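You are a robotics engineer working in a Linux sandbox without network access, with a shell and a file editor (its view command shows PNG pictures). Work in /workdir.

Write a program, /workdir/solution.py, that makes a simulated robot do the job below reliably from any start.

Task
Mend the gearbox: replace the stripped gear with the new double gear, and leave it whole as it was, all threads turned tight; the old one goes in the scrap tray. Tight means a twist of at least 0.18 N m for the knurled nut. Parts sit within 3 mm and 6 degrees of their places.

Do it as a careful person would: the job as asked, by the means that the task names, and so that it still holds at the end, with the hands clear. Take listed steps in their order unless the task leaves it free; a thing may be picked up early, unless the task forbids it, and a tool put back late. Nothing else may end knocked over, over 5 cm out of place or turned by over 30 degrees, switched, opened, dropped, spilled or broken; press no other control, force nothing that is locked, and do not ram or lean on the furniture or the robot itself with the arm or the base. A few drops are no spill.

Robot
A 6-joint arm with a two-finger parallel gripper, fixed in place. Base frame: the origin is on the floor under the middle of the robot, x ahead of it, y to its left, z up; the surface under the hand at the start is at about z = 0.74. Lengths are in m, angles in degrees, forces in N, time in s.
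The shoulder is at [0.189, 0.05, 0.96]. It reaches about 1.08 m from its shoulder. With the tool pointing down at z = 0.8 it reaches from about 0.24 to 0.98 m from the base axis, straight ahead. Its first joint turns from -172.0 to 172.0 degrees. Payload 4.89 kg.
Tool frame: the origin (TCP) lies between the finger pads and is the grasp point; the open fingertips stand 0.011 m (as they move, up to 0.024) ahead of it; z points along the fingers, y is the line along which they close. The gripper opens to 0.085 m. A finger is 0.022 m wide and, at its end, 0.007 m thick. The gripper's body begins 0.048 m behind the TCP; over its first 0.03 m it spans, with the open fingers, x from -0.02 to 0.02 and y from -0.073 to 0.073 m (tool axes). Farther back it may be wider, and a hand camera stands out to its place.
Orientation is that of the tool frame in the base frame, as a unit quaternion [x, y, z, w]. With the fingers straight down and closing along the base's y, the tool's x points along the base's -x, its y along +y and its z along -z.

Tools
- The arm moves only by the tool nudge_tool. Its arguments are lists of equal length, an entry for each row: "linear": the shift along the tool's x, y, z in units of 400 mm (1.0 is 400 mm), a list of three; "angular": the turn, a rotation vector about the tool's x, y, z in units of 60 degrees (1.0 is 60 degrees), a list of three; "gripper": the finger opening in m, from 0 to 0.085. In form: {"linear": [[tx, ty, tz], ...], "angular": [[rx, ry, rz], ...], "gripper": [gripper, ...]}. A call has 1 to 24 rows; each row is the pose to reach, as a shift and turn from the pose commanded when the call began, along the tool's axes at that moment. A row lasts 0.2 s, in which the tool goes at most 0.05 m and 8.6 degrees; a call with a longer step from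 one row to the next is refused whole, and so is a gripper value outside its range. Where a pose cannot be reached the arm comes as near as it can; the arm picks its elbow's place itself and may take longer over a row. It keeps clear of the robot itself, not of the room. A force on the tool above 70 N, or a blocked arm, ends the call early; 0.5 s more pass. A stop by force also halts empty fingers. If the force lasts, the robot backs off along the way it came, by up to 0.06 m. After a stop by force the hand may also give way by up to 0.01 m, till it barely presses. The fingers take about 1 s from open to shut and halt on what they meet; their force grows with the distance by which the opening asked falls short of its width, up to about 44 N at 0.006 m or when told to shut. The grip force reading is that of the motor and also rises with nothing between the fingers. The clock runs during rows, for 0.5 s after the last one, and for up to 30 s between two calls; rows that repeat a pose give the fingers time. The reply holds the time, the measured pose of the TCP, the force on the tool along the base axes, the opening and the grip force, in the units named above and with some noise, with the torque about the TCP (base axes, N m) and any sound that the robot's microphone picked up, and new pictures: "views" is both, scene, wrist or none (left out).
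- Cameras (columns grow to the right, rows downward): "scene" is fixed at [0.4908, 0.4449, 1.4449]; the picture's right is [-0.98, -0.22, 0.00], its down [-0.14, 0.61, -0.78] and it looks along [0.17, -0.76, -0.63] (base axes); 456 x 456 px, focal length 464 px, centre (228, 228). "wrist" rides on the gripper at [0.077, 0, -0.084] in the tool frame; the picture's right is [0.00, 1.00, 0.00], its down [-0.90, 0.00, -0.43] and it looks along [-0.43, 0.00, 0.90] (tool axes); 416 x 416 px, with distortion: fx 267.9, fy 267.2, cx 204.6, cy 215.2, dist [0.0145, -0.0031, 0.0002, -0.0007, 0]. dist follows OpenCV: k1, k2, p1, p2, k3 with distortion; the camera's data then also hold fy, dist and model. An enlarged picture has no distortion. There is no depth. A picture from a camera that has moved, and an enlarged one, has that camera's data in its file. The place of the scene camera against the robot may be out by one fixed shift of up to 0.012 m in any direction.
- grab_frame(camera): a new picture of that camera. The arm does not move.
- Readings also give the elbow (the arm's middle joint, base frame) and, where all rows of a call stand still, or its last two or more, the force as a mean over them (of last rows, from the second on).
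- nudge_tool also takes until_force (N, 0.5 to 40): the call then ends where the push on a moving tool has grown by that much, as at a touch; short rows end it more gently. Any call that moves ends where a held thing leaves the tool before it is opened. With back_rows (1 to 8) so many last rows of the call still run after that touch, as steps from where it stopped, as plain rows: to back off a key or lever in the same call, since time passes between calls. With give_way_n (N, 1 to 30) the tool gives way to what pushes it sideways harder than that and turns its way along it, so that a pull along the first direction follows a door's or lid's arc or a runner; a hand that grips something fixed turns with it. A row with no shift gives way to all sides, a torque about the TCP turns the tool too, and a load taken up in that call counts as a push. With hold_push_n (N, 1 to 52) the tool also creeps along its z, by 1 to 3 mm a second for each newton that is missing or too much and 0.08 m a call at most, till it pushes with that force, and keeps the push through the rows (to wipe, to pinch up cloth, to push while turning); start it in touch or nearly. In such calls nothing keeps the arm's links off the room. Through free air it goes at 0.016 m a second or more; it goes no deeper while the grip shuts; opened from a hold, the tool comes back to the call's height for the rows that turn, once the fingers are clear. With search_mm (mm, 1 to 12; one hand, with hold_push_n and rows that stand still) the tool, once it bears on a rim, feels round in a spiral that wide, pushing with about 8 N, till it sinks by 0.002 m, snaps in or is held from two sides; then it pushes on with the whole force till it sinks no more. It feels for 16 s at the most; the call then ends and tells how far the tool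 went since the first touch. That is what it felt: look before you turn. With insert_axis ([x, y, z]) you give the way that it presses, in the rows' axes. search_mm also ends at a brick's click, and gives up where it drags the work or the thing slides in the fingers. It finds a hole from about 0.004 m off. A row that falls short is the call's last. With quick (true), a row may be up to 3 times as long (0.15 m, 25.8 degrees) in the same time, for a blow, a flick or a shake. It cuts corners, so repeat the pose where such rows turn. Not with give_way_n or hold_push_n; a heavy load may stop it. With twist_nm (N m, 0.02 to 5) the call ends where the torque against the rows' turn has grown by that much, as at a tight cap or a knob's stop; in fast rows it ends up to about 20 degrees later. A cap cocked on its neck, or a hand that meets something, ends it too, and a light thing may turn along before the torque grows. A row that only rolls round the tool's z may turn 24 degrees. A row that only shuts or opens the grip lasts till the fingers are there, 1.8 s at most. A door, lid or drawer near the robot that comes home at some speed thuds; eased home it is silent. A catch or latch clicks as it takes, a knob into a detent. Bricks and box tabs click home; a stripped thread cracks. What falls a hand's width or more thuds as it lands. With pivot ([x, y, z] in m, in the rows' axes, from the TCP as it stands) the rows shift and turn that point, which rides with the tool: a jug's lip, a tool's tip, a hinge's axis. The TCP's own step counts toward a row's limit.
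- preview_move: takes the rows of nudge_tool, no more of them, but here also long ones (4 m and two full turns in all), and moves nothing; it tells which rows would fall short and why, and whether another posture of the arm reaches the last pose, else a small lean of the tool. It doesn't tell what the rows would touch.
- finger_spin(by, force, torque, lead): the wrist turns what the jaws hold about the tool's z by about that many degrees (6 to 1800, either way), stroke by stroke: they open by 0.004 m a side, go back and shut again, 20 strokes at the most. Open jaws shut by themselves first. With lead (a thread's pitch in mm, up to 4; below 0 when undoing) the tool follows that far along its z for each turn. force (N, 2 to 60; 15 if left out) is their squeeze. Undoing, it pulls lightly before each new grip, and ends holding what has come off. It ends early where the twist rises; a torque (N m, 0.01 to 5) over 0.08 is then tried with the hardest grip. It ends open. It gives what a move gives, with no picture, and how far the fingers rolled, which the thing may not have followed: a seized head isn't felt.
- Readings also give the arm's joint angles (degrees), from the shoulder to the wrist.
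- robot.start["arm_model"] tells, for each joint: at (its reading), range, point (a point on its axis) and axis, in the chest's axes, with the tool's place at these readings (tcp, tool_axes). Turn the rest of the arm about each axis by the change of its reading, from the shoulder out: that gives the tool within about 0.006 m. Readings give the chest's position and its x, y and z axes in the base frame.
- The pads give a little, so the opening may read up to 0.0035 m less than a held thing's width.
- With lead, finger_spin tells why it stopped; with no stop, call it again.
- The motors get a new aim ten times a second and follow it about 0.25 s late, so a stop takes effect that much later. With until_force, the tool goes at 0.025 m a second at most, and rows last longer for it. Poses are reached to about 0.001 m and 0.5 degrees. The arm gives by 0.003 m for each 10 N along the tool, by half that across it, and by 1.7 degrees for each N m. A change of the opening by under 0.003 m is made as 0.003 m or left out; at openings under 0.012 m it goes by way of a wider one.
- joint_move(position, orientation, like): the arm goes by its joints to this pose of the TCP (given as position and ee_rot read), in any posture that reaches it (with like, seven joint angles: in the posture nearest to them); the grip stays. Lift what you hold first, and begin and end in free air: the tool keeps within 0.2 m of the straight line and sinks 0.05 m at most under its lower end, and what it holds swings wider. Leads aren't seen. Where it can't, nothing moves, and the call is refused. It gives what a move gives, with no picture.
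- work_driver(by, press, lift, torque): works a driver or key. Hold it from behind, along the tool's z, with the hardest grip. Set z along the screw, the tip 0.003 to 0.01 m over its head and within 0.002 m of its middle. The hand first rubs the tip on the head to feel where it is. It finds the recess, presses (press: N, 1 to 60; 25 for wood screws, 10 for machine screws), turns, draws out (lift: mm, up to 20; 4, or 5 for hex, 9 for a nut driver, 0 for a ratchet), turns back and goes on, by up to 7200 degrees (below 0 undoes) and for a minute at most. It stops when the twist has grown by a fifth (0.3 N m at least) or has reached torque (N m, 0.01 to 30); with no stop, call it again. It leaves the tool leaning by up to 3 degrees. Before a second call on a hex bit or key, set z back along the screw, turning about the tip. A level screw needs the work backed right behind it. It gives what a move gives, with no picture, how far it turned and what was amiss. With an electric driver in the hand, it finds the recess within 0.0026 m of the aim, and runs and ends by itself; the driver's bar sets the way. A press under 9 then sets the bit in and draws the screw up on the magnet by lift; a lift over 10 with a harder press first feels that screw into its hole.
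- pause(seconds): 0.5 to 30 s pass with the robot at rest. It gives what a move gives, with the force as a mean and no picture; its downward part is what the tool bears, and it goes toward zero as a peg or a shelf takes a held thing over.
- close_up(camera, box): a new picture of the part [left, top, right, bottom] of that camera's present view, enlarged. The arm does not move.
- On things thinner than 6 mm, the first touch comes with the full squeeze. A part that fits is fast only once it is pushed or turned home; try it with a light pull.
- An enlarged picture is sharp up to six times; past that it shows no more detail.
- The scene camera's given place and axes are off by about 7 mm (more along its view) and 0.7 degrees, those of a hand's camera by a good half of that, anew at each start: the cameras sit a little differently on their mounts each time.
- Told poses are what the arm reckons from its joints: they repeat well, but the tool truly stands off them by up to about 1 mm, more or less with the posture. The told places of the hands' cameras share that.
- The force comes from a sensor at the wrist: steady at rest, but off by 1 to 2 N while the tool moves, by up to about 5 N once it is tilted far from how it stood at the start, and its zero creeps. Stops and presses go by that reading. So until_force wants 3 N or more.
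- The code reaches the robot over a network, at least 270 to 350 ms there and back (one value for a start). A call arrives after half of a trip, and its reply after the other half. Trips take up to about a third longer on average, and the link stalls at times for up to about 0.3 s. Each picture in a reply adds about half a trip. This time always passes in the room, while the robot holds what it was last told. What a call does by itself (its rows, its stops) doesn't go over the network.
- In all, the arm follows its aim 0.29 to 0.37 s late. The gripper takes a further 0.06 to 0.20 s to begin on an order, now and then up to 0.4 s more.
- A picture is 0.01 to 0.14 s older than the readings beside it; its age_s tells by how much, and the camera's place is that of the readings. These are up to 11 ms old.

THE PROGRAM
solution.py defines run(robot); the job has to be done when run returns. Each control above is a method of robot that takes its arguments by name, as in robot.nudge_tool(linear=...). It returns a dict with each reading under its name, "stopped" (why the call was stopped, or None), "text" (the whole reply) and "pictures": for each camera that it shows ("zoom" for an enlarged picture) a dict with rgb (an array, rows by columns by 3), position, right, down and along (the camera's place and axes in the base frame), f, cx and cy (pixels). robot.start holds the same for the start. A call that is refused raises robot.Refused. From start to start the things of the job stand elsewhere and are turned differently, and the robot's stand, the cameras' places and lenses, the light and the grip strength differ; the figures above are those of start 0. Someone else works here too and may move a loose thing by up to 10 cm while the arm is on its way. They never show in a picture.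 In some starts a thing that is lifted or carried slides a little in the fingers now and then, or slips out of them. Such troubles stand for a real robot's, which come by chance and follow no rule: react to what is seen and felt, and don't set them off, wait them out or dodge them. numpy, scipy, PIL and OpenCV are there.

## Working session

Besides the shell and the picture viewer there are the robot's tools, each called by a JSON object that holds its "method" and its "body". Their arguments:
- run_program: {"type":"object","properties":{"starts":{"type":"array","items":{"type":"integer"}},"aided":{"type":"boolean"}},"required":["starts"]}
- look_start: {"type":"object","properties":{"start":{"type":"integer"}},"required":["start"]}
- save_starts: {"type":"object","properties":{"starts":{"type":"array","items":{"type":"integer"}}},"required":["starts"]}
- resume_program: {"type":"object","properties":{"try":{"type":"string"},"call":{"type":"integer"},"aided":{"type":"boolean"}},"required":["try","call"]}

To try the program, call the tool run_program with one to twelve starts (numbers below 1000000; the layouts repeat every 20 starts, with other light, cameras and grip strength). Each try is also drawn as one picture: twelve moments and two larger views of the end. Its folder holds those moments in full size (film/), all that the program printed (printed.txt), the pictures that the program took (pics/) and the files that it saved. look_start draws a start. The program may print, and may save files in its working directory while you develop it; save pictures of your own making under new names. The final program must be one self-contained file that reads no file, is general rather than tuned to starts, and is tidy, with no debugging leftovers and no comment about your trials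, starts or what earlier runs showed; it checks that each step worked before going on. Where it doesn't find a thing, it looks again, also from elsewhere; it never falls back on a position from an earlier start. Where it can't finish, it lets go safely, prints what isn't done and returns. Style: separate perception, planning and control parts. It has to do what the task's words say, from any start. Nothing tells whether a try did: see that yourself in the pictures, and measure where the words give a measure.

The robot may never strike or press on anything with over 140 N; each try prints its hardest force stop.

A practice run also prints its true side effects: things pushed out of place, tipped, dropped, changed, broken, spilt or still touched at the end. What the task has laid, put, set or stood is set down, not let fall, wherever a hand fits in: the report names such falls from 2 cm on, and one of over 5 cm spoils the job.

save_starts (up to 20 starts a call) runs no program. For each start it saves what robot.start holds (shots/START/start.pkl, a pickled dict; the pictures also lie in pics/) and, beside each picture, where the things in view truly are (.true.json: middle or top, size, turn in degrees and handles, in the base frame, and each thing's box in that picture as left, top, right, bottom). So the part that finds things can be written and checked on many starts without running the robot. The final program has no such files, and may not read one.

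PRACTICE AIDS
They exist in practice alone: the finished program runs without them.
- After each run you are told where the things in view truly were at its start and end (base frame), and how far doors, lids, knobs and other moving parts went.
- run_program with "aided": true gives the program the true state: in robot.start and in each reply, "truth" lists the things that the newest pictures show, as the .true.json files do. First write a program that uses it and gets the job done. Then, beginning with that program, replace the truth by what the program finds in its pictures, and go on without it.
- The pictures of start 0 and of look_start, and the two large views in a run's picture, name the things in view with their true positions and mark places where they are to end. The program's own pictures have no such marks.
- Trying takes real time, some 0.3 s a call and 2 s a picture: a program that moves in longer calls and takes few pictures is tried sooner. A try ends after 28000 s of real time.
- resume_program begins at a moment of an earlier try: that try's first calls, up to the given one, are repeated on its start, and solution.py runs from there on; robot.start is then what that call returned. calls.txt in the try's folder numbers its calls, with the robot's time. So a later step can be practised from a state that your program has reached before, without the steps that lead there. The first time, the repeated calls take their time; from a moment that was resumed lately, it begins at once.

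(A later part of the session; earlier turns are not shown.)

```bash
cd /workdir && cat src/b_see.py
```

```text
# ======================================================================================
# Perception
# ======================================================================================

class Colour:
    """How a material looks: a range of hue, saturation and value, and a mix of red, green and
    blue that is higher on it than around it."""

    def __init__(self, mix, hue=(0, 360), saturation=(0, 1), value=(0.12, 1), inverse=False):
        self.mix = np.array(mix, np.float32)
        self.hue, self.saturation, self.value, self.inverse = hue, saturation, value, inverse

    def mask(self, picture):
        h, s, v = np.moveaxis(picture.hsv, -1, 0)
        inside = ((h - self.hue[0]) % 360 <= self.hue[1] - self.hue[0]) \
            & (s >= self.saturation[0]) & (s <= self.saturation[1]) \
            & (v >= self.value[0]) & (v <= self.value[1])
        return ~inside if self.inverse else inside

    def contrast(self, picture):
        return cv2.GaussianBlur(picture.rgb @ self.mix, (0, 0), 0.9)


TEAL = Colour([-1, 0.5, 0.5], hue=(168, 209), saturation=(0.3, 1))
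METAL = Colour([1, 0, 0], saturation=(0, 0.28), value=(0.3, 1))
GREEN = Colour([0, 1, -1], hue=(95, 162), saturation=(0.35, 1))
BLUE = Colour([0, -1, 1], hue=(209, 240), saturation=(0.5, 1))
ORANGE = Colour([1, 0, -1], hue=(13, 33), saturation=(0.58, 1))
BRASS = Colour([0.5, 0.5, -1], hue=(34, 65), saturation=(0.4, 1))
RED = Colour([1, -1, 0], hue=(-20, 12), saturation=(0.33, 1))
BLACK = Colour([0, -0.5, -0.5], saturation=(0, 0.33), value=(0, 0.5))
BRIGHT = Colour([0.33, 0.33, 0.33])


def told_camera(shot):
    axes = np.column_stack([shot["right"], shot["down"], shot["along"]])
    return Pose(shot["position"], Rotation.from_matrix(axes))


class Picture:
    """A picture without distortion. `mount` corrects the camera's told pose; `blockers` are
    convex point sets, such as the hand, behind which nothing is seen."""

    def __init__(self, shot, mount=Pose(), blockers=()):
        self.rgb = np.asarray(shot["rgb"], np.float32)
        self.hsv = cv2.cvtColor(cv2.GaussianBlur(self.rgb, (0, 0), 0.7) / 255, cv2.COLOR_RGB2HSV)
        self.focal = shot["f"]
        self.centre = np.array([shot["cx"], shot["cy"]]) - 0.5
        self.told = told_camera(shot)
        self.camera = self.told * mount
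        self.clear = ~self.draw(blockers, grow=2)

    def project(self, points, camera=None):
        local = (camera or self.camera).inv().apply(points)
        return local[..., :2] / np.maximum(local[..., 2:], 5 * MM) * self.focal + self.centre

    def scale(self, point):
        """Pixels per metre at a point."""
        return self.focal / max(self.camera.inv().apply(point)[2], 0.02)

    def draw(self, solids, grow=0, fine=1):
        """The mask of convex point sets, `fine` times as large as the picture."""
        canvas = np.zeros(np.array(self.rgb.shape[:2]) * fine, np.uint8)
        for solid in solids:
            pixels = np.clip((self.project(solid) + 0.5) * fine - 0.5, -3e4, 3e4)
            cv2.fillConvexPoly(canvas, cv2.convexHull(np.rint(pixels * 8).astype(np.int32)), 1, shift=3)
        if grow:
            canvas = cv2.dilate(canvas, np.ones((2 * grow + 1,) * 2, np.uint8))
        return canvas > 0


def sample(image, pixels, order=1):
    """The image's values at pixel positions (column, row); 0 outside it."""
    return map_coordinates(np.asarray(image, np.float32), [pixels[..., 1], pixels[..., 0]], order=order)


class Plan:
    """A grid on a horizontal plane, onto which pictures are laid out as seen from above."""

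    def __init__(self, centre, half, z, cell):
        self.cell = cell
        steps = np.arange(-round(half / cell), round(half / cell) + 1) * cell
        x, y = np.meshgrid(centre[0] + steps, centre[1] + steps)
        self.points = np.stack([x, y, np.full_like(x, z)], axis=-1)

    def lay(self, picture, mask):
        return sample(mask & picture.clear, picture.project(self.points))

    def stamp(self, outline, yaw, size):
        """A footprint, turned by yaw, as a square image of 2 * size + 1 cells."""
        corners = level([0, 0, 0], yaw).apply(stretch(outline, 0, 0))[:, :2] / self.cell + size
        canvas = np.zeros((2 * size + 1,) * 2, np.uint8)
        cv2.fillConvexPoly(canvas, cv2.convexHull(np.rint(corners * 8).astype(np.int32)), 1, shift=3)
        return canvas.astype(np.float32)


def total(image, stamp):
    """At each cell, the sum of the image under the stamp."""
    return cv2.filter2D(np.asarray(image, np.float32), -1, stamp, borderType=cv2.BORDER_CONSTANT)


def find_board(picture, z):
    """The teal project board: its pose (x along its length) and size, or None."""
    plan = Plan([0.5, 0.0], 1.2, z, 6 * MM)
    mask = cv2.morphologyEx((plan.lay(picture, TEAL.mask(picture)) > 0.5).astype(np.uint8),
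                            cv2.MORPH_OPEN, np.ones((5, 5), np.uint8))
    count, labels, stats, _ = cv2.connectedComponentsWithStats(mask)
    if count < 2 or stats[1:, cv2.CC_STAT_AREA].max() * plan.cell ** 2 < 0.03:
        return None
    points = plan.points[labels == 1 + stats[1:, cv2.CC_STAT_AREA].argmax()]
    centre, (length, width), angle = cv2.minAreaRect(points[:, :2].astype(np.float32))
    return level([*centre, z], (angle + (90 if width > length else 0)) * DEG)


def find_footprints(picture, shape, mask, z, centre, reach, least=0.55):
    """Rough level poses of a part that rests at height z near `centre`, best first: the places
    where its footprint is filled by the mask and the ring around it is not."""
    cell = np.clip(shape.radius / 25, 1 * MM, 2 * MM)
    plan = Plan(centre, reach + shape.radius + 10 * MM, z + shape.outline_height, cell)
    filled, seen = plan.lay(picture, mask), plan.lay(picture, picture.clear)
    size = round((shape.radius + 10 * MM) / cell)
    ring = cv2.getStructuringElement(cv2.MORPH_ELLIPSE, (2 * round(8 * MM / cell) + 1,) * 2)
    yaws = np.arange(0, 180, 4) * DEG if shape.period == np.pi else [0.0]
    scores = []
    for yaw in yaws:
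        inner = plan.stamp(shape.footprint, yaw, size)
        outer = cv2.dilate(inner, ring) - inner
        inside = total(filled, inner) / np.maximum(total(seen, inner), 0.7 * inner.sum())
        around = total(filled, outer) / np.maximum(total(seen, outer), 0.3 * outer.sum())
        scores.append(inside - around)
    best, best_yaw = np.max(scores, axis=0), np.argmax(scores, axis=0)
    best[np.linalg.norm(plan.points[..., :2] - centre[:2], axis=-1) > reach] = -1
    found = []
    while best.max() > least and len(found) < 4:
        at = np.unravel_index(best.argmax(), best.shape)
        found.append(level([*plan.points[at][:2], z], yaws[best_yaw[at]]))
        best[np.linalg.norm(plan.points - plan.points[at], axis=-1) < shape.radius] = -1
    return found


def project_edges(picture, pose, edges):
    """Pixel positions of a part's edge points, and the unit normals there that point off the part."""
    points, outward = edges[:, :3], edges[:, 3:] * 0.1 * MM
    pixels = picture.project(pose.apply(points))
    along = picture.project(pose.apply(points + np.cross(UP, outward))) - pixels
    normals = along[:, ::-1] * [1, -1] / np.maximum(np.linalg.norm(along, axis=1, keepdims=True), 1e-9)
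    side = np.sum((picture.project(pose.apply(points + outward)) - pixels) * normals, axis=1)
    return pixels, normals * np.where(side < 0, -1, 1)[:, None]


def visible_edges(picture, shape, pose, hidden_by=()):
    """The edge points that lie on the part's outline in the picture, and those of its holes' rims."""
    body = picture.draw([pose.apply(solid) for solid in shape.solids], fine=3)
    clear = picture.clear & ~picture.draw(hidden_by, grow=1)
    clear[:3], clear[-3:], clear[:, :3], clear[:, -3:] = False, False, False, False
    pixels, normals = project_edges(picture, pose, shape.edges)
    outline = sample(clear, pixels, 0) > 0
    for distance in (1.0, 2.5):
        outline &= sample(body, (pixels + distance * normals) * 3 + 1, 0) == 0
    rims = sample(clear, picture.project(pose.apply(shape.rims[:, :3])), 0) > 0
    return shape.edges[outline], shape.rims[rims]


def find_edges(image, pixels, normals, reach):
    """Where the image falls most steeply along each normal, and how steeply."""
    steps = np.arange(-np.ceil(reach) - 0.5, np.ceil(reach) + 0.6, 0.5)
    line = pixels[:, None] + steps[None, :, None] * normals[:, None]
    across = (normals[:, ::-1] * [1, -1])[:, None]
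    profile = np.mean([sample(image, line + k * across) for k in (-1, 0, 1)], axis=0)
    fall = profile[:, :-2] - profile[:, 2:]
    peak = fall.argmax(axis=1).clip(1, fall.shape[1] - 2)
    a, b, c = (fall[np.arange(len(peak)), peak + k] for k in (-1, 0, 1))
    offset = steps[peak + 1] + 0.25 * np.clip((a - c) / np.minimum(a - 2 * b + c, -1e-6), -2, 2)
    return pixels + offset[:, None] * normals, b


class Matches:
    """Edge points of a part, each paired with the nearest edge of the right kind in a picture."""

    def __init__(self, picture, shape, colour, pose, reach, hidden_by=(), holes=True):
        outline, rims = visible_edges(picture, shape, pose, hidden_by)
        self.picture, self.scale, self.expected = picture, picture.scale(pose.p), len(outline)
        rows = [np.zeros((0, 8))]
        for edges, look, on_outline in ((outline, colour, 1), (rims, BRIGHT, 0)):
            if len(edges) and (on_outline or holes):
                pixels, normals = project_edges(picture, pose, edges)
                found, fall = find_edges(look.contrast(picture), pixels, normals,
                                         max(reach * self.scale, 1.5))
                strong = fall > max(2.5, 0.2 * np.percentile(fall, 75))
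                rows.append(np.column_stack([edges[:, :3], found, normals,
                                             np.full(len(edges), on_outline)])[strong])
        rows = np.vstack(rows)
        self.points, self.found, self.normals = rows[:, :3], rows[:, 3:5], rows[:, 5:7]
        self.on_outline = rows[:, 7] > 0

    def errors(self, pose, swell=0.0, camera=None):
        """Distances from the part's edges to those found; glare makes an outline `swell`."""
        pixels = self.picture.project(pose.apply(self.points), camera)
        return np.sum((self.found - pixels) * self.normals, axis=1) / self.scale - swell * self.on_outline

    def residuals(self, pose, swell, camera=None, slack=0.15 * MM):
        """Weighted errors that pay little heed to stray edges."""
        errors = self.errors(pose, swell, camera) / slack
        weight = np.sqrt(60 / max(len(errors), 60)) * slack / (0.15 * MM)
        return weight * np.sign(errors) * np.sqrt(np.log1p(errors ** 2))

    def agreement(self, pose, swell, camera=None):
        """The share of the expected outline that is there."""
        close = np.abs(self.errors(pose, swell, camera)) < max(0.35 * MM, 0.8 / self.scale)
        return np.sum(close & self.on_outline) / max(self.expected, 20)


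def align(picture, shape, colour, guess, reach, hidden_by=()):
    """The shift across the picture and the turn that lay the part's outline best on the edges."""
    image = colour.contrast(picture)
    slope_v, slope_u = np.gradient(image)
    scale = picture.scale(guess.p)
    steps = np.arange(-reach, reach + 1e-9, max(0.4 * MM, 1 / scale)) * scale
    shifts = np.array(list(itertools.product(steps, steps)))
    turns = {0: [0.0], np.pi: np.arange(-4, 4.1, 0.8) * DEG}.get(
        shape.period, np.linspace(-0.5, 0.5, 8, endpoint=False) * shape.period)
    best = (-np.inf, guess)
    for turn in turns:
        pose = guess.turned(turn)
        outline = visible_edges(picture, shape, pose, hidden_by)[0]
        if len(outline) < 10:
            continue
        pixels, normals = project_edges(picture, pose, outline[::max(1, len(outline) // 150)])
        at = pixels[None] + shifts[:, None]
        fall = -sample(slope_u, at, 0) * normals[:, 0] - sample(slope_v, at, 0) * normals[:, 1]
        scores = np.tanh(fall / 8).mean(axis=1)
        if scores.max() > best[0]:
            steer = np.column_stack([picture.project(pose.p + axis * MM) - picture.project(pose.p)
                                     for axis in np.eye(3)[:2]]) / MM
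            best = (scores.max(), pose.shifted([*np.linalg.solve(steer, shifts[scores.argmax()]), 0]))
    return best[1]


def fit(picture, shape, colour, guess, height_play, tilt_play, reach=4 * MM, hidden_by=(), holes=True):
    """The pose of a part from its edges, and the share of its outline that agrees with that pose.
    Height and tilt are held to the guess, give or take the plays."""
    start = align(picture, shape, colour, guess, reach, hidden_by)
    plays = np.array([reach, reach, height_play, tilt_play, tilt_play,
                      5 * DEG if shape.period else 0.01 * DEG, 0.15 * MM])
    x = np.zeros(7)
    for search in np.array([1.5, 1.0, 0.6, 0.6]) * MM:
        matches = Matches(picture, shape, colour, start.varied(x * plays), search, hidden_by, holes)
        x = least_squares(lambda y: np.append(
            matches.residuals(start.varied(y * plays), y[6] * plays[6], slack=search / 3), y), x).x
    pose = start.varied(x * plays)
    return pose, matches.agreement(pose, x[6] * plays[6])


def tooth_phase(picture, colour, top, teeth=SMALL_TEETH):
    """The direction of one tooth of a small gear, from the pattern of its top face."""
    angle = np.arange(240) * 2 * np.pi / 240
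    ring = np.array([[top + radius * heading(a) for a in angle] for radius in np.arange(8.5, 11, 0.5) * MM])
    pixels = picture.project(ring)
    values, seen = sample(colour.contrast(picture), pixels), sample(picture.clear, pixels, 0)
    values = (values - np.sum(values * seen) / max(seen.sum(), 1)) * seen
    return np.angle(np.sum(values * np.exp(1j * teeth * angle))) / teeth


def gearbox_works(frame):
    return [frame.apply(solid) for solid in GEARBOX_WORKS]


def calibrate(pictures, frame):
    """The hand camera's true place on its mount, and the gearbox's pose, from pictures of the
    plate taken with the hand turned different ways. Also gives the worst picture's agreement."""
    plays = np.array([8 * MM] * 3 + [1 * DEG] * 3 + [20 * MM] * 2 + [0.01 * MM] + [0.3 * DEG] * 2
                     + [5 * DEG] + [0.3 * MM] * len(pictures))
    starts = [align(picture, PLATE_SHAPE, METAL, frame, 20 * MM, gearbox_works(frame)) for picture in pictures]
    matches = [Matches(picture, PLATE_SHAPE, METAL, start, 4 * MM, gearbox_works(start))
               for picture, start in zip(pictures, starts)]

    def unpack(y):
        return Pose().varied(y[:6] * plays[:6]), frame.varied(y[6:12] * plays[6:12]), (y * plays)[12:]

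    def residuals(y, slack):
        mount, pose, swells = unpack(y)
        return np.concatenate([y] + [m.residuals(pose, swell, m.picture.told * mount, slack)
                                     for m, swell in zip(matches, swells)])

    x = np.zeros(len(plays))
    for search in np.array([12, 4, 2, 1, 1]) * MM:
        x = least_squares(residuals, x, args=(search / 4,)).x
        mount, pose, swells = unpack(x)
        for picture in pictures:
            picture.camera = picture.told * mount
        matches = [Matches(picture, PLATE_SHAPE, METAL, pose, min(search, 3 * MM), gearbox_works(pose))
                   for picture in pictures]
    return mount, level(pose.p, pose.yaw), min(m.agreement(pose, s) for m, s in zip(matches, swells))
```

```bash
cd /workdir && cat src/c_plan.py src/d_control.py
```

```text
# ======================================================================================
# Planning
# ======================================================================================

HOVER = 60 * MM         # how far short of a grasp the hand stops to look
JAW_ROOM = 16 * MM      # how much wider than a part the fingers open


class Part:
    """A loose part: how it looks, how it is gripped, where it belongs, and where it is."""

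    def __init__(self, name, shape, colour, width, grip_height, seat, pin_top, grip_period):
        self.name, self.shape, self.colour = name, shape, colour
        self.width = width                  # across the fingers
        self.grip_height = grip_height      # of the fingertips above its underside
        self.grip_period = grip_period      # turn from one way of gripping it to the next
        self.seat = seat                    # its place in the gearbox
        self.entry = pin_top - seat[2]      # how far above its seat it meets its pin
        self.seated = True
        self.pose = None                    # where it rests, if that is known and it is not seated


def make_parts():
    """The two nuts, the bridge, the output gear, the stripped gear and the new gear."""
    nuts = [Part("knurled nut", NUT_SHAPE, BLACK, 26 * MM, 2 * MM, seat, STUD_TOP, 30 * DEG)
            for seat in NUT_SEATS]
    bridge = Part("bearing bridge", BRIDGE_SHAPE, METAL, 28 * MM, 1.3 * MM, BRIDGE_SEAT, STUD_TOP, np.pi)
    output = Part("output gear", OUTPUT_SHAPE, BLUE, 14 * MM, 11 * MM, OUTPUT_SEAT, AXLE_TOP, 30 * DEG)
    old, new = (Part(name, DOUBLE_SHAPE, colour, 23 * MM, 9.7 * MM, DOUBLE_SEAT, AXLE_TOP, SMALL_PITCH)
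                for name, colour in (("stripped gear", ORANGE), ("new double gear", GREEN)))
    new.seated = False
    return nuts, bridge, output, old, new


def hand_pose(position, yaw, lean=0.0):
    """Fingers down with the camera towards `yaw`, then the fingers swung away from it by `lean`."""
    return Pose(position, Rotation.from_euler("z", yaw) * TOOL_DOWN * Rotation.from_euler("y", -lean))


def backed_off(tool, distance):
    return tool * Pose([0, 0, -distance])


class Reach:
    """Which poses the arm can take in its present posture, from the robot's arm model."""

    MARGIN = 13 * DEG

    def __init__(self, start):
        model = start["arm_model"]
        chest = Pose(start["chest position"], Rotation.from_matrix(np.transpose(start["chest axes"])))
        used = [i for i, (low, high) in enumerate(model["range"]) if high > low]
        self.rest = np.array(model["at"])[used] * DEG
        self.limits = np.array(model["range"])[used] * DEG + [self.MARGIN, -self.MARGIN]
        self.points = chest.apply(np.array(model["point"])[used])
        self.axes = chest.rot.apply(np.array(model["axis"])[used])
        self.tool = chest * Pose(model["tcp"], Rotation.from_matrix(np.transpose(model["tool_axes"])))
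        self.base = self.points[0]

    def forward(self, joints):
        link, columns = Pose(), []
        for point, axis, turn in zip(self.points, self.axes, joints - self.rest):
            columns.append((link.apply(point), link.rot.apply(axis)))
            rot = Rotation.from_rotvec(axis * turn)
            link = link * Pose(point - rot.apply(point), rot)
        tool = link * self.tool
        return tool, np.array([[*np.cross(axis, tool.p - point), *axis] for point, axis in columns]).T

    def inward(self, point):
        """The direction from a point towards the robot."""
        return np.arctan2(self.base[1] - point[1], self.base[0] - point[0])

    def twist(self, tool):
        """How far the hand is rolled from having its camera towards the robot."""
        return wrap(tool.yaw - self.inward(tool.p))

    def allows(self, tool):
        joints = self.rest.copy()
        joints[0] += wrap(self.inward(tool.p) - self.inward(self.tool.p))
        joints[-1] -= self.twist(tool) - self.twist(self.tool)
        for _ in range(25):
            joints = np.clip(joints, *self.limits.T)
            pose, jacobian = self.forward(joints)
            error = np.append(tool.p - pose.p, (tool.rot * pose.rot.inv()).as_rotvec())
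            if np.linalg.norm(error) < 0.5 * MM:
                return True
            joints += np.clip(jacobian.T @ np.linalg.solve(jacobian @ jacobian.T + 1e-4 * np.eye(6), error),
                              -0.4, 0.4)
        return False

    def first(self, candidates):
        return next((tool for tool in candidates if self.allows(tool)), None)


class Bench:
    """What is known about the things on the table."""

    def __init__(self, table_z):
        self.board_z = table_z + 10 * MM
        self.board = self.frame = self.tray = None
        self.free = self.free_plan = None           # where the board is bare
        self.nuts, self.bridge, self.output, self.old, self.new = make_parts()
        self.parts = [*self.nuts, self.bridge, self.output, self.old, self.new]

    @property
    def plate_z(self):
        return self.board_z + PLATE_ABOVE_BOARD

    @property
    def safe_z(self):
        """The height above which nothing on the board is in the way."""
        return self.plate_z + GEARBOX_TOP + 8 * MM

    def seat(self, part):
        return self.frame * Pose(part.seat)

    def boxes(self, skip=None):
        """The things that stand on the board, as (pose, half length, half width, height of top)."""
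        boxes = [(self.frame, 86 * MM, 38 * MM, self.plate_z + 22 * MM),
                 (self.frame, 86 * MM, 14 * MM, self.plate_z + GEARBOX_TOP)]
        things = [(part.pose, part.shape) for part in self.parts if part is not skip and not part.seated]
        for pose, shape in things + [(self.tray, TRAY_SHAPE)]:
            if pose is not None:
                boxes.append((pose, *np.abs(shape.footprint).max(axis=0), pose.p[2] + shape.height))
        return boxes


def hand_points(opening, camera):
    """Points spread over the hand and its camera, in the tool frame."""
    cube = np.array(list(itertools.product((-1, 1), repeat=3))) * 22 * MM + camera.p
    return np.vstack([share * a + (1 - share) * b for solid in hand_solids(opening) + [cube]
                      for a, b in itertools.combinations(solid, 2) for share in (0, 0.5, 1)])


def clearance(points, boxes):
    """The least distance from the points to the boxes."""
    least = np.inf
    for pose, length, width, top in boxes:
        local = level(pose.p, pose.yaw).inv().apply(points)
        beyond = np.column_stack([np.abs(local[:, :2]) - [length, width], points[:, 2] - top])
        least = min(least, np.linalg.norm(np.maximum(beyond, 0), axis=1).min())
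    return least


def working_yaw(bench, reach):
    """The hand's yaw at the gearbox: fingers closing across it, the wrist near mid range."""
    return min((bench.frame.yaw, bench.frame.yaw + np.pi),
               key=lambda yaw: abs(reach.twist(hand_pose(bench.frame.p, yaw))))


def view_pose(camera, target, yaw, height, back, side=0.0, lean=0.0):
    """The tool pose that puts the camera `height` above a point, `back` from it along its own yaw."""
    place = target + UP * height + back * heading(yaw) + side * heading(yaw + np.pi / 2)
    return hand_pose(place, yaw, lean) * Pose(-camera.p)


def overview_pose(reach, camera, target, yaw, height=0.45):
    """A reachable pose from which the camera sees far around a point."""
    return reach.first(view_pose(camera, target, yaw, rise, rise * np.tan(lean + 11 * DEG), lean=lean)
                       for rise in height * np.array([1, 0.85, 0.7]) for lean in np.arange(0, 41, 8) * DEG)


def calibration_poses(bench, reach, camera):
    """Views of the plate that differ in yaw, in height and in sideways place."""
    yaw = working_yaw(bench, reach)
    way = -np.sign(reach.twist(hand_pose(bench.frame.p, yaw))) or 1.0
    views = [(2, 0.25, 0.045, 0.0), (1, 0.35, 0.05, 0.0), (1, 0.18, 0.03, 0.0),
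             (0, 0.25, 0.045, 0.085), (0, 0.25, 0.045, -0.085)]
    poses = [view_pose(camera, bench.frame.p, yaw + way * quarters * np.pi / 2, height, back, side)
             for quarters, height, back, side in views]
    return [pose for pose in poses if reach.allows(pose)]


def grasp_pose(part, pose, yaw, lean=0.0):
    """The tool pose that grips a part; a leaning hand stays higher by what its corners dip."""
    tips = pose.apply([0, 0, part.grip_height + 11 * MM * abs(np.sin(lean))])
    return backed_off(hand_pose(tips, yaw, lean), fingertip(part.width))


def plan_grasp(bench, reach, camera, part, flat_yaw, present, shunned=()):
    """A grasp of a part that rests outside the gearbox: upright if that reaches, else leaning.
    `flat_yaw` is one hand yaw that suits the part; `shunned` are yaws that met something."""
    points, boxes = hand_points(part.width + JAW_ROOM, camera), bench.boxes(skip=part)
    options = []
    for yaw in flat_yaw + np.arange(0, 2 * np.pi - 1e-6, part.grip_period):
        for lean in np.arange(-36, 37, 4) * DEG:
            tool = grasp_pose(part, part.pose, yaw, lean)
            if lean * np.cos(reach.twist(tool)) < 0 or (lean and abs(np.cos(reach.twist(tool))) < 0.5):
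                continue
            cost = 10 * abs(lean) + 0.3 * abs(reach.twist(tool)) + 0.5 * abs(wrap(yaw - present.yaw))
            cost += 5 * sum(abs(wrap(yaw - other, np.pi)) < 40 * DEG for other in shunned)
            cost += 1.0 * max(0.0, 8 - clearance(tool.apply(points), boxes) / MM)
            options.append((cost, len(options), tool))
    for _, _, tool in sorted(options):
        if all(reach.allows(pose) for pose in (tool, tool.raised(25 * MM), backed_off(tool, HOVER))):
            return tool
    raise Trouble(f"the {part.name} is out of reach")


def plan_parking(bench, reach, camera, part, held, reserved=()):
    """A level pose for a part on bare board near the gearbox, with room for the hand that holds it
    as `held`, and from which an upright hand can take it again."""
    plan, yaw = bench.free_plan, working_yaw(bench, reach)
    boxes = bench.boxes(skip=part) + list(reserved)
    points = hand_points(part.width + JAW_ROOM, camera)
    length, width = np.abs(part.shape.footprint).max(axis=0)
    upright = hand_pose([0, 0, 0], 0) * held
    options = []
    for margin, turn in itertools.product((14 * MM, 6 * MM), (0, np.pi / 2, -np.pi / 2)):
        room = rectangle(2 * (length + margin), 2 * (max(width, part.width / 2 + JAW_ROOM) + margin))
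        stamp = plan.stamp(room, yaw + turn, round((length + margin + 40 * MM) / plan.cell))
        places = plan.points[::2, ::2][total(bench.free, stamp)[::2, ::2] > stamp.sum() - 0.5]
        for place in places:
            cost = apart(place, bench.frame.p) + 0.05 * abs(turn) + 20 * (14 * MM - margin)
            options.append((cost, len(options), [*place[:2], bench.board_z], yaw + turn, room))
    for _, _, place, hand_yaw, room in sorted(options):
        spot = level(place, hand_yaw + upright.yaw)
        floor = level(place, hand_yaw).apply(edge_points(room, 0, 10 * MM)[:, :3])
        tool = spot * held.inv()
        if clearance(np.vstack([floor, spot.p]), boxes) < 2 * MM or clearance(tool.apply(points), boxes) < 8 * MM:
            continue
        if reach.allows(tool) and reach.allows(hand_pose(spot.p + UP * 0.13, hand_yaw)):
            return spot
    raise Trouble(f"there is no free place for the {part.name}")


def meshing_phase(mate_phase, mate_teeth, direction, teeth):
    """A tooth direction for a gear that lies in `direction` from its mate, so that the two mesh."""
    ahead = (mate_phase - direction) * mate_teeth
    return direction + np.pi + (np.pi - ahead) / teeth


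# ======================================================================================
# Control
# ======================================================================================

class Dropped(Trouble):
    """The held part has left the fingers."""


class Arm:
    """Moves the tool to poses in the base frame, keeping track of the pose last commanded."""

    def __init__(self, robot):
        self.robot = robot
        self.reach = Reach(robot.start)
        self.read(robot.start)
        self.resync()
        self.grip = min(self.opening, FULL_OPENING)
        self.held_width = None

    def read(self, reply):
        self.pose = Pose(reply["position"], Rotation.from_quat(reply["ee_rot"]))
        self.opening = reply["opening"]
        self.force = np.array(reply.get("mean force", reply["ft_force"]))
        self.stopped = reply["stopped"]

    def resync(self):
        self.aim, self.readings = self.pose, 1

    def offset(self):
        return np.append(self.pose.p - self.aim.p, (self.pose.rot * self.aim.rot.inv()).as_rotvec())

    def send(self, poses, **options):
        """One call of rows. After a free move, the measured pose refines the commanded one."""
        steps = [self.aim.inv() * pose for pose in poses]
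        self.read(self.robot.nudge_tool(
            linear=[(step.p / 0.4).tolist() for step in steps],
            angular=[(step.rot.as_rotvec() / (60 * DEG)).tolist() for step in steps],
            gripper=[float(self.grip)] * len(steps), **options))
        self.aim = poses[-1]
        offset = self.offset()
        short = np.linalg.norm(offset[:3]) > 4 * MM or np.linalg.norm(offset[3:]) > 2.5 * DEG
        if self.stopped or short or set(options) - {"until_force"}:
            self.resync()
        else:
            self.readings += 1
            self.aim = self.aim.varied(offset / min(self.readings, 5))
        if self.held_width and self.opening < self.held_width - 4.5 * MM:
            self.held_width = None
            raise Dropped("the part has left the fingers")
        return not self.stopped and not short

    def line(self, target, step, **options):
        """Goes straight to a pose in rows of at most `step`; tells whether it got there."""
        start = self.aim
        change = np.append(target.p - start.p, (target.rot * start.rot.inv()).as_rotvec())
        count = int(np.ceil(max(np.linalg.norm(change[:3]) / step, np.linalg.norm(change[3:]) / (8 * DEG), 1)))
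        poses = [start.varied(change * (row + 1) / count) for row in range(count)]
        if "until_force" not in options:
            poses.append(target)
        return all(self.send(poses[row:row + 24], **options) for row in range(0, len(poses), 24))

    def move(self, target):
        """A move through free air, turning the way that the wrist's range allows."""
        twists = self.reach.twist(self.aim), self.reach.twist(target)
        legs = [target]
        if abs(twists[1] - twists[0]) > 150 * DEG:
            half = Pose((self.aim.p + target.p) / 2, target.rot)
            legs.insert(0, half.turned(np.mean(twists) - self.reach.twist(half)))
        for leg in legs:
            step = 20 * MM if self.held_width else 40 * MM
            if not self.line(leg, step) and not self.line(leg, step / 2):
                raise Trouble(f"the arm did not get where it was sent: {self.stopped or 'out of reach'}")

    def travel(self, target, least_z):
        """Moves to a pose, crossing the table with the TCP no lower than `least_z`."""
        if apart(self.aim.p, target.p) > 6 * MM or (target.rot * self.aim.rot.inv()).magnitude() > 10 * DEG:
            if self.aim.p[2] < least_z - 3 * MM:
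                self.move(self.within_reach(self.aim.at_height(least_z)))
            if target.p[2] < least_z - 3 * MM:
                self.move(self.within_reach(target.at_height(least_z)))
        self.move(target)

    def within_reach(self, pose):
        """The pose, drawn in towards the robot as far as needed."""
        inward = heading(self.reach.inward(pose.p))
        return self.reach.first(pose.shifted(inward * d) for d in np.arange(0, 0.06, 0.005)) or pose

    def feel(self, target, step=2 * MM, force=4.0, **options):
        """Goes slowly towards a pose; tells whether it met something on the way."""
        return not self.line(target, step, until_force=force, **options)

    def search(self):
        """Presses lightly and feels round for the hole."""
        self.send([self.aim] * 3, hold_push_n=8, search_mm=4)

    def set_fingers(self, opening):
        self.held_width = None
        if abs(opening - self.opening) > 1.5 * MM or opening != self.grip:
            self.grip = opening
            self.send([self.aim] * 3)

    def close_on(self, width):
        """Shuts the fingers; tells whether they hold something about that wide."""
        self.set_fingers(0.0)
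        if -3.5 * MM < self.opening - width < 2.5 * MM:
            self.held_width = width
        return self.held_width is not None

    def spin(self, degrees, torque, width):
        """Turns a nut stroke by stroke, following its thread; gives the reason for an early end."""
        self.read(self.robot.finger_spin(by=degrees, force=30, torque=torque,
                                         lead=float(np.copysign(THREAD_PITCH_MM, degrees))))
        self.resync()
        holding = abs(self.opening - width) < 3 * MM
        self.held_width, self.grip = (width, 0.0) if holding else (None, min(self.opening, FULL_OPENING))
        return self.stopped or ""


class Eyes:
    """Takes pictures with the hand camera and the scene camera."""

    def __init__(self, robot, arm):
        self.robot, self.arm = robot, arm
        self.lens = robot.start["pictures"]["wrist"]
        self.on_tool = arm.pose.inv() * told_camera(self.lens)
        self.mount = Pose()

    @property
    def camera(self):
        return self.on_tool * self.mount

    def scene(self):
        size = self.robot.start["pictures"]["scene"]["rgb"].shape[0]
        return Picture(self.robot.close_up(camera="scene", box=[0, 0, size, size])["pictures"]["zoom"])

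    def look(self, points=None, also_hidden=()):
        """A picture from the hand camera, enlarged on the points if there are any."""
        size = self.lens["rgb"].shape[0]
        left, top, side = 0, 0, size
        if points is not None:
            local = (self.arm.pose * self.camera).inv().apply(points)
            pixels = local[:, :2] / np.maximum(local[:, 2:], 0.02) * self.lens["f"]
            pixels = np.clip(pixels + [self.lens["cx"], self.lens["cy"]], 0, size)
            side = int(np.clip(np.ptp(pixels, axis=0).max(), size / 5, size))
            corner = (pixels.min(axis=0) + pixels.max(axis=0) - side) / 2
            left, top = (int(c) for c in np.clip(corner, 0, size - side))
        shot = self.robot.close_up(camera="wrist", box=[left, top, left + side, top + side])
        hand = [self.arm.pose.apply(solid) for solid in hand_solids(self.arm.opening)]
        return Picture(shot["pictures"]["zoom"], self.mount, hand + list(also_hidden))
```

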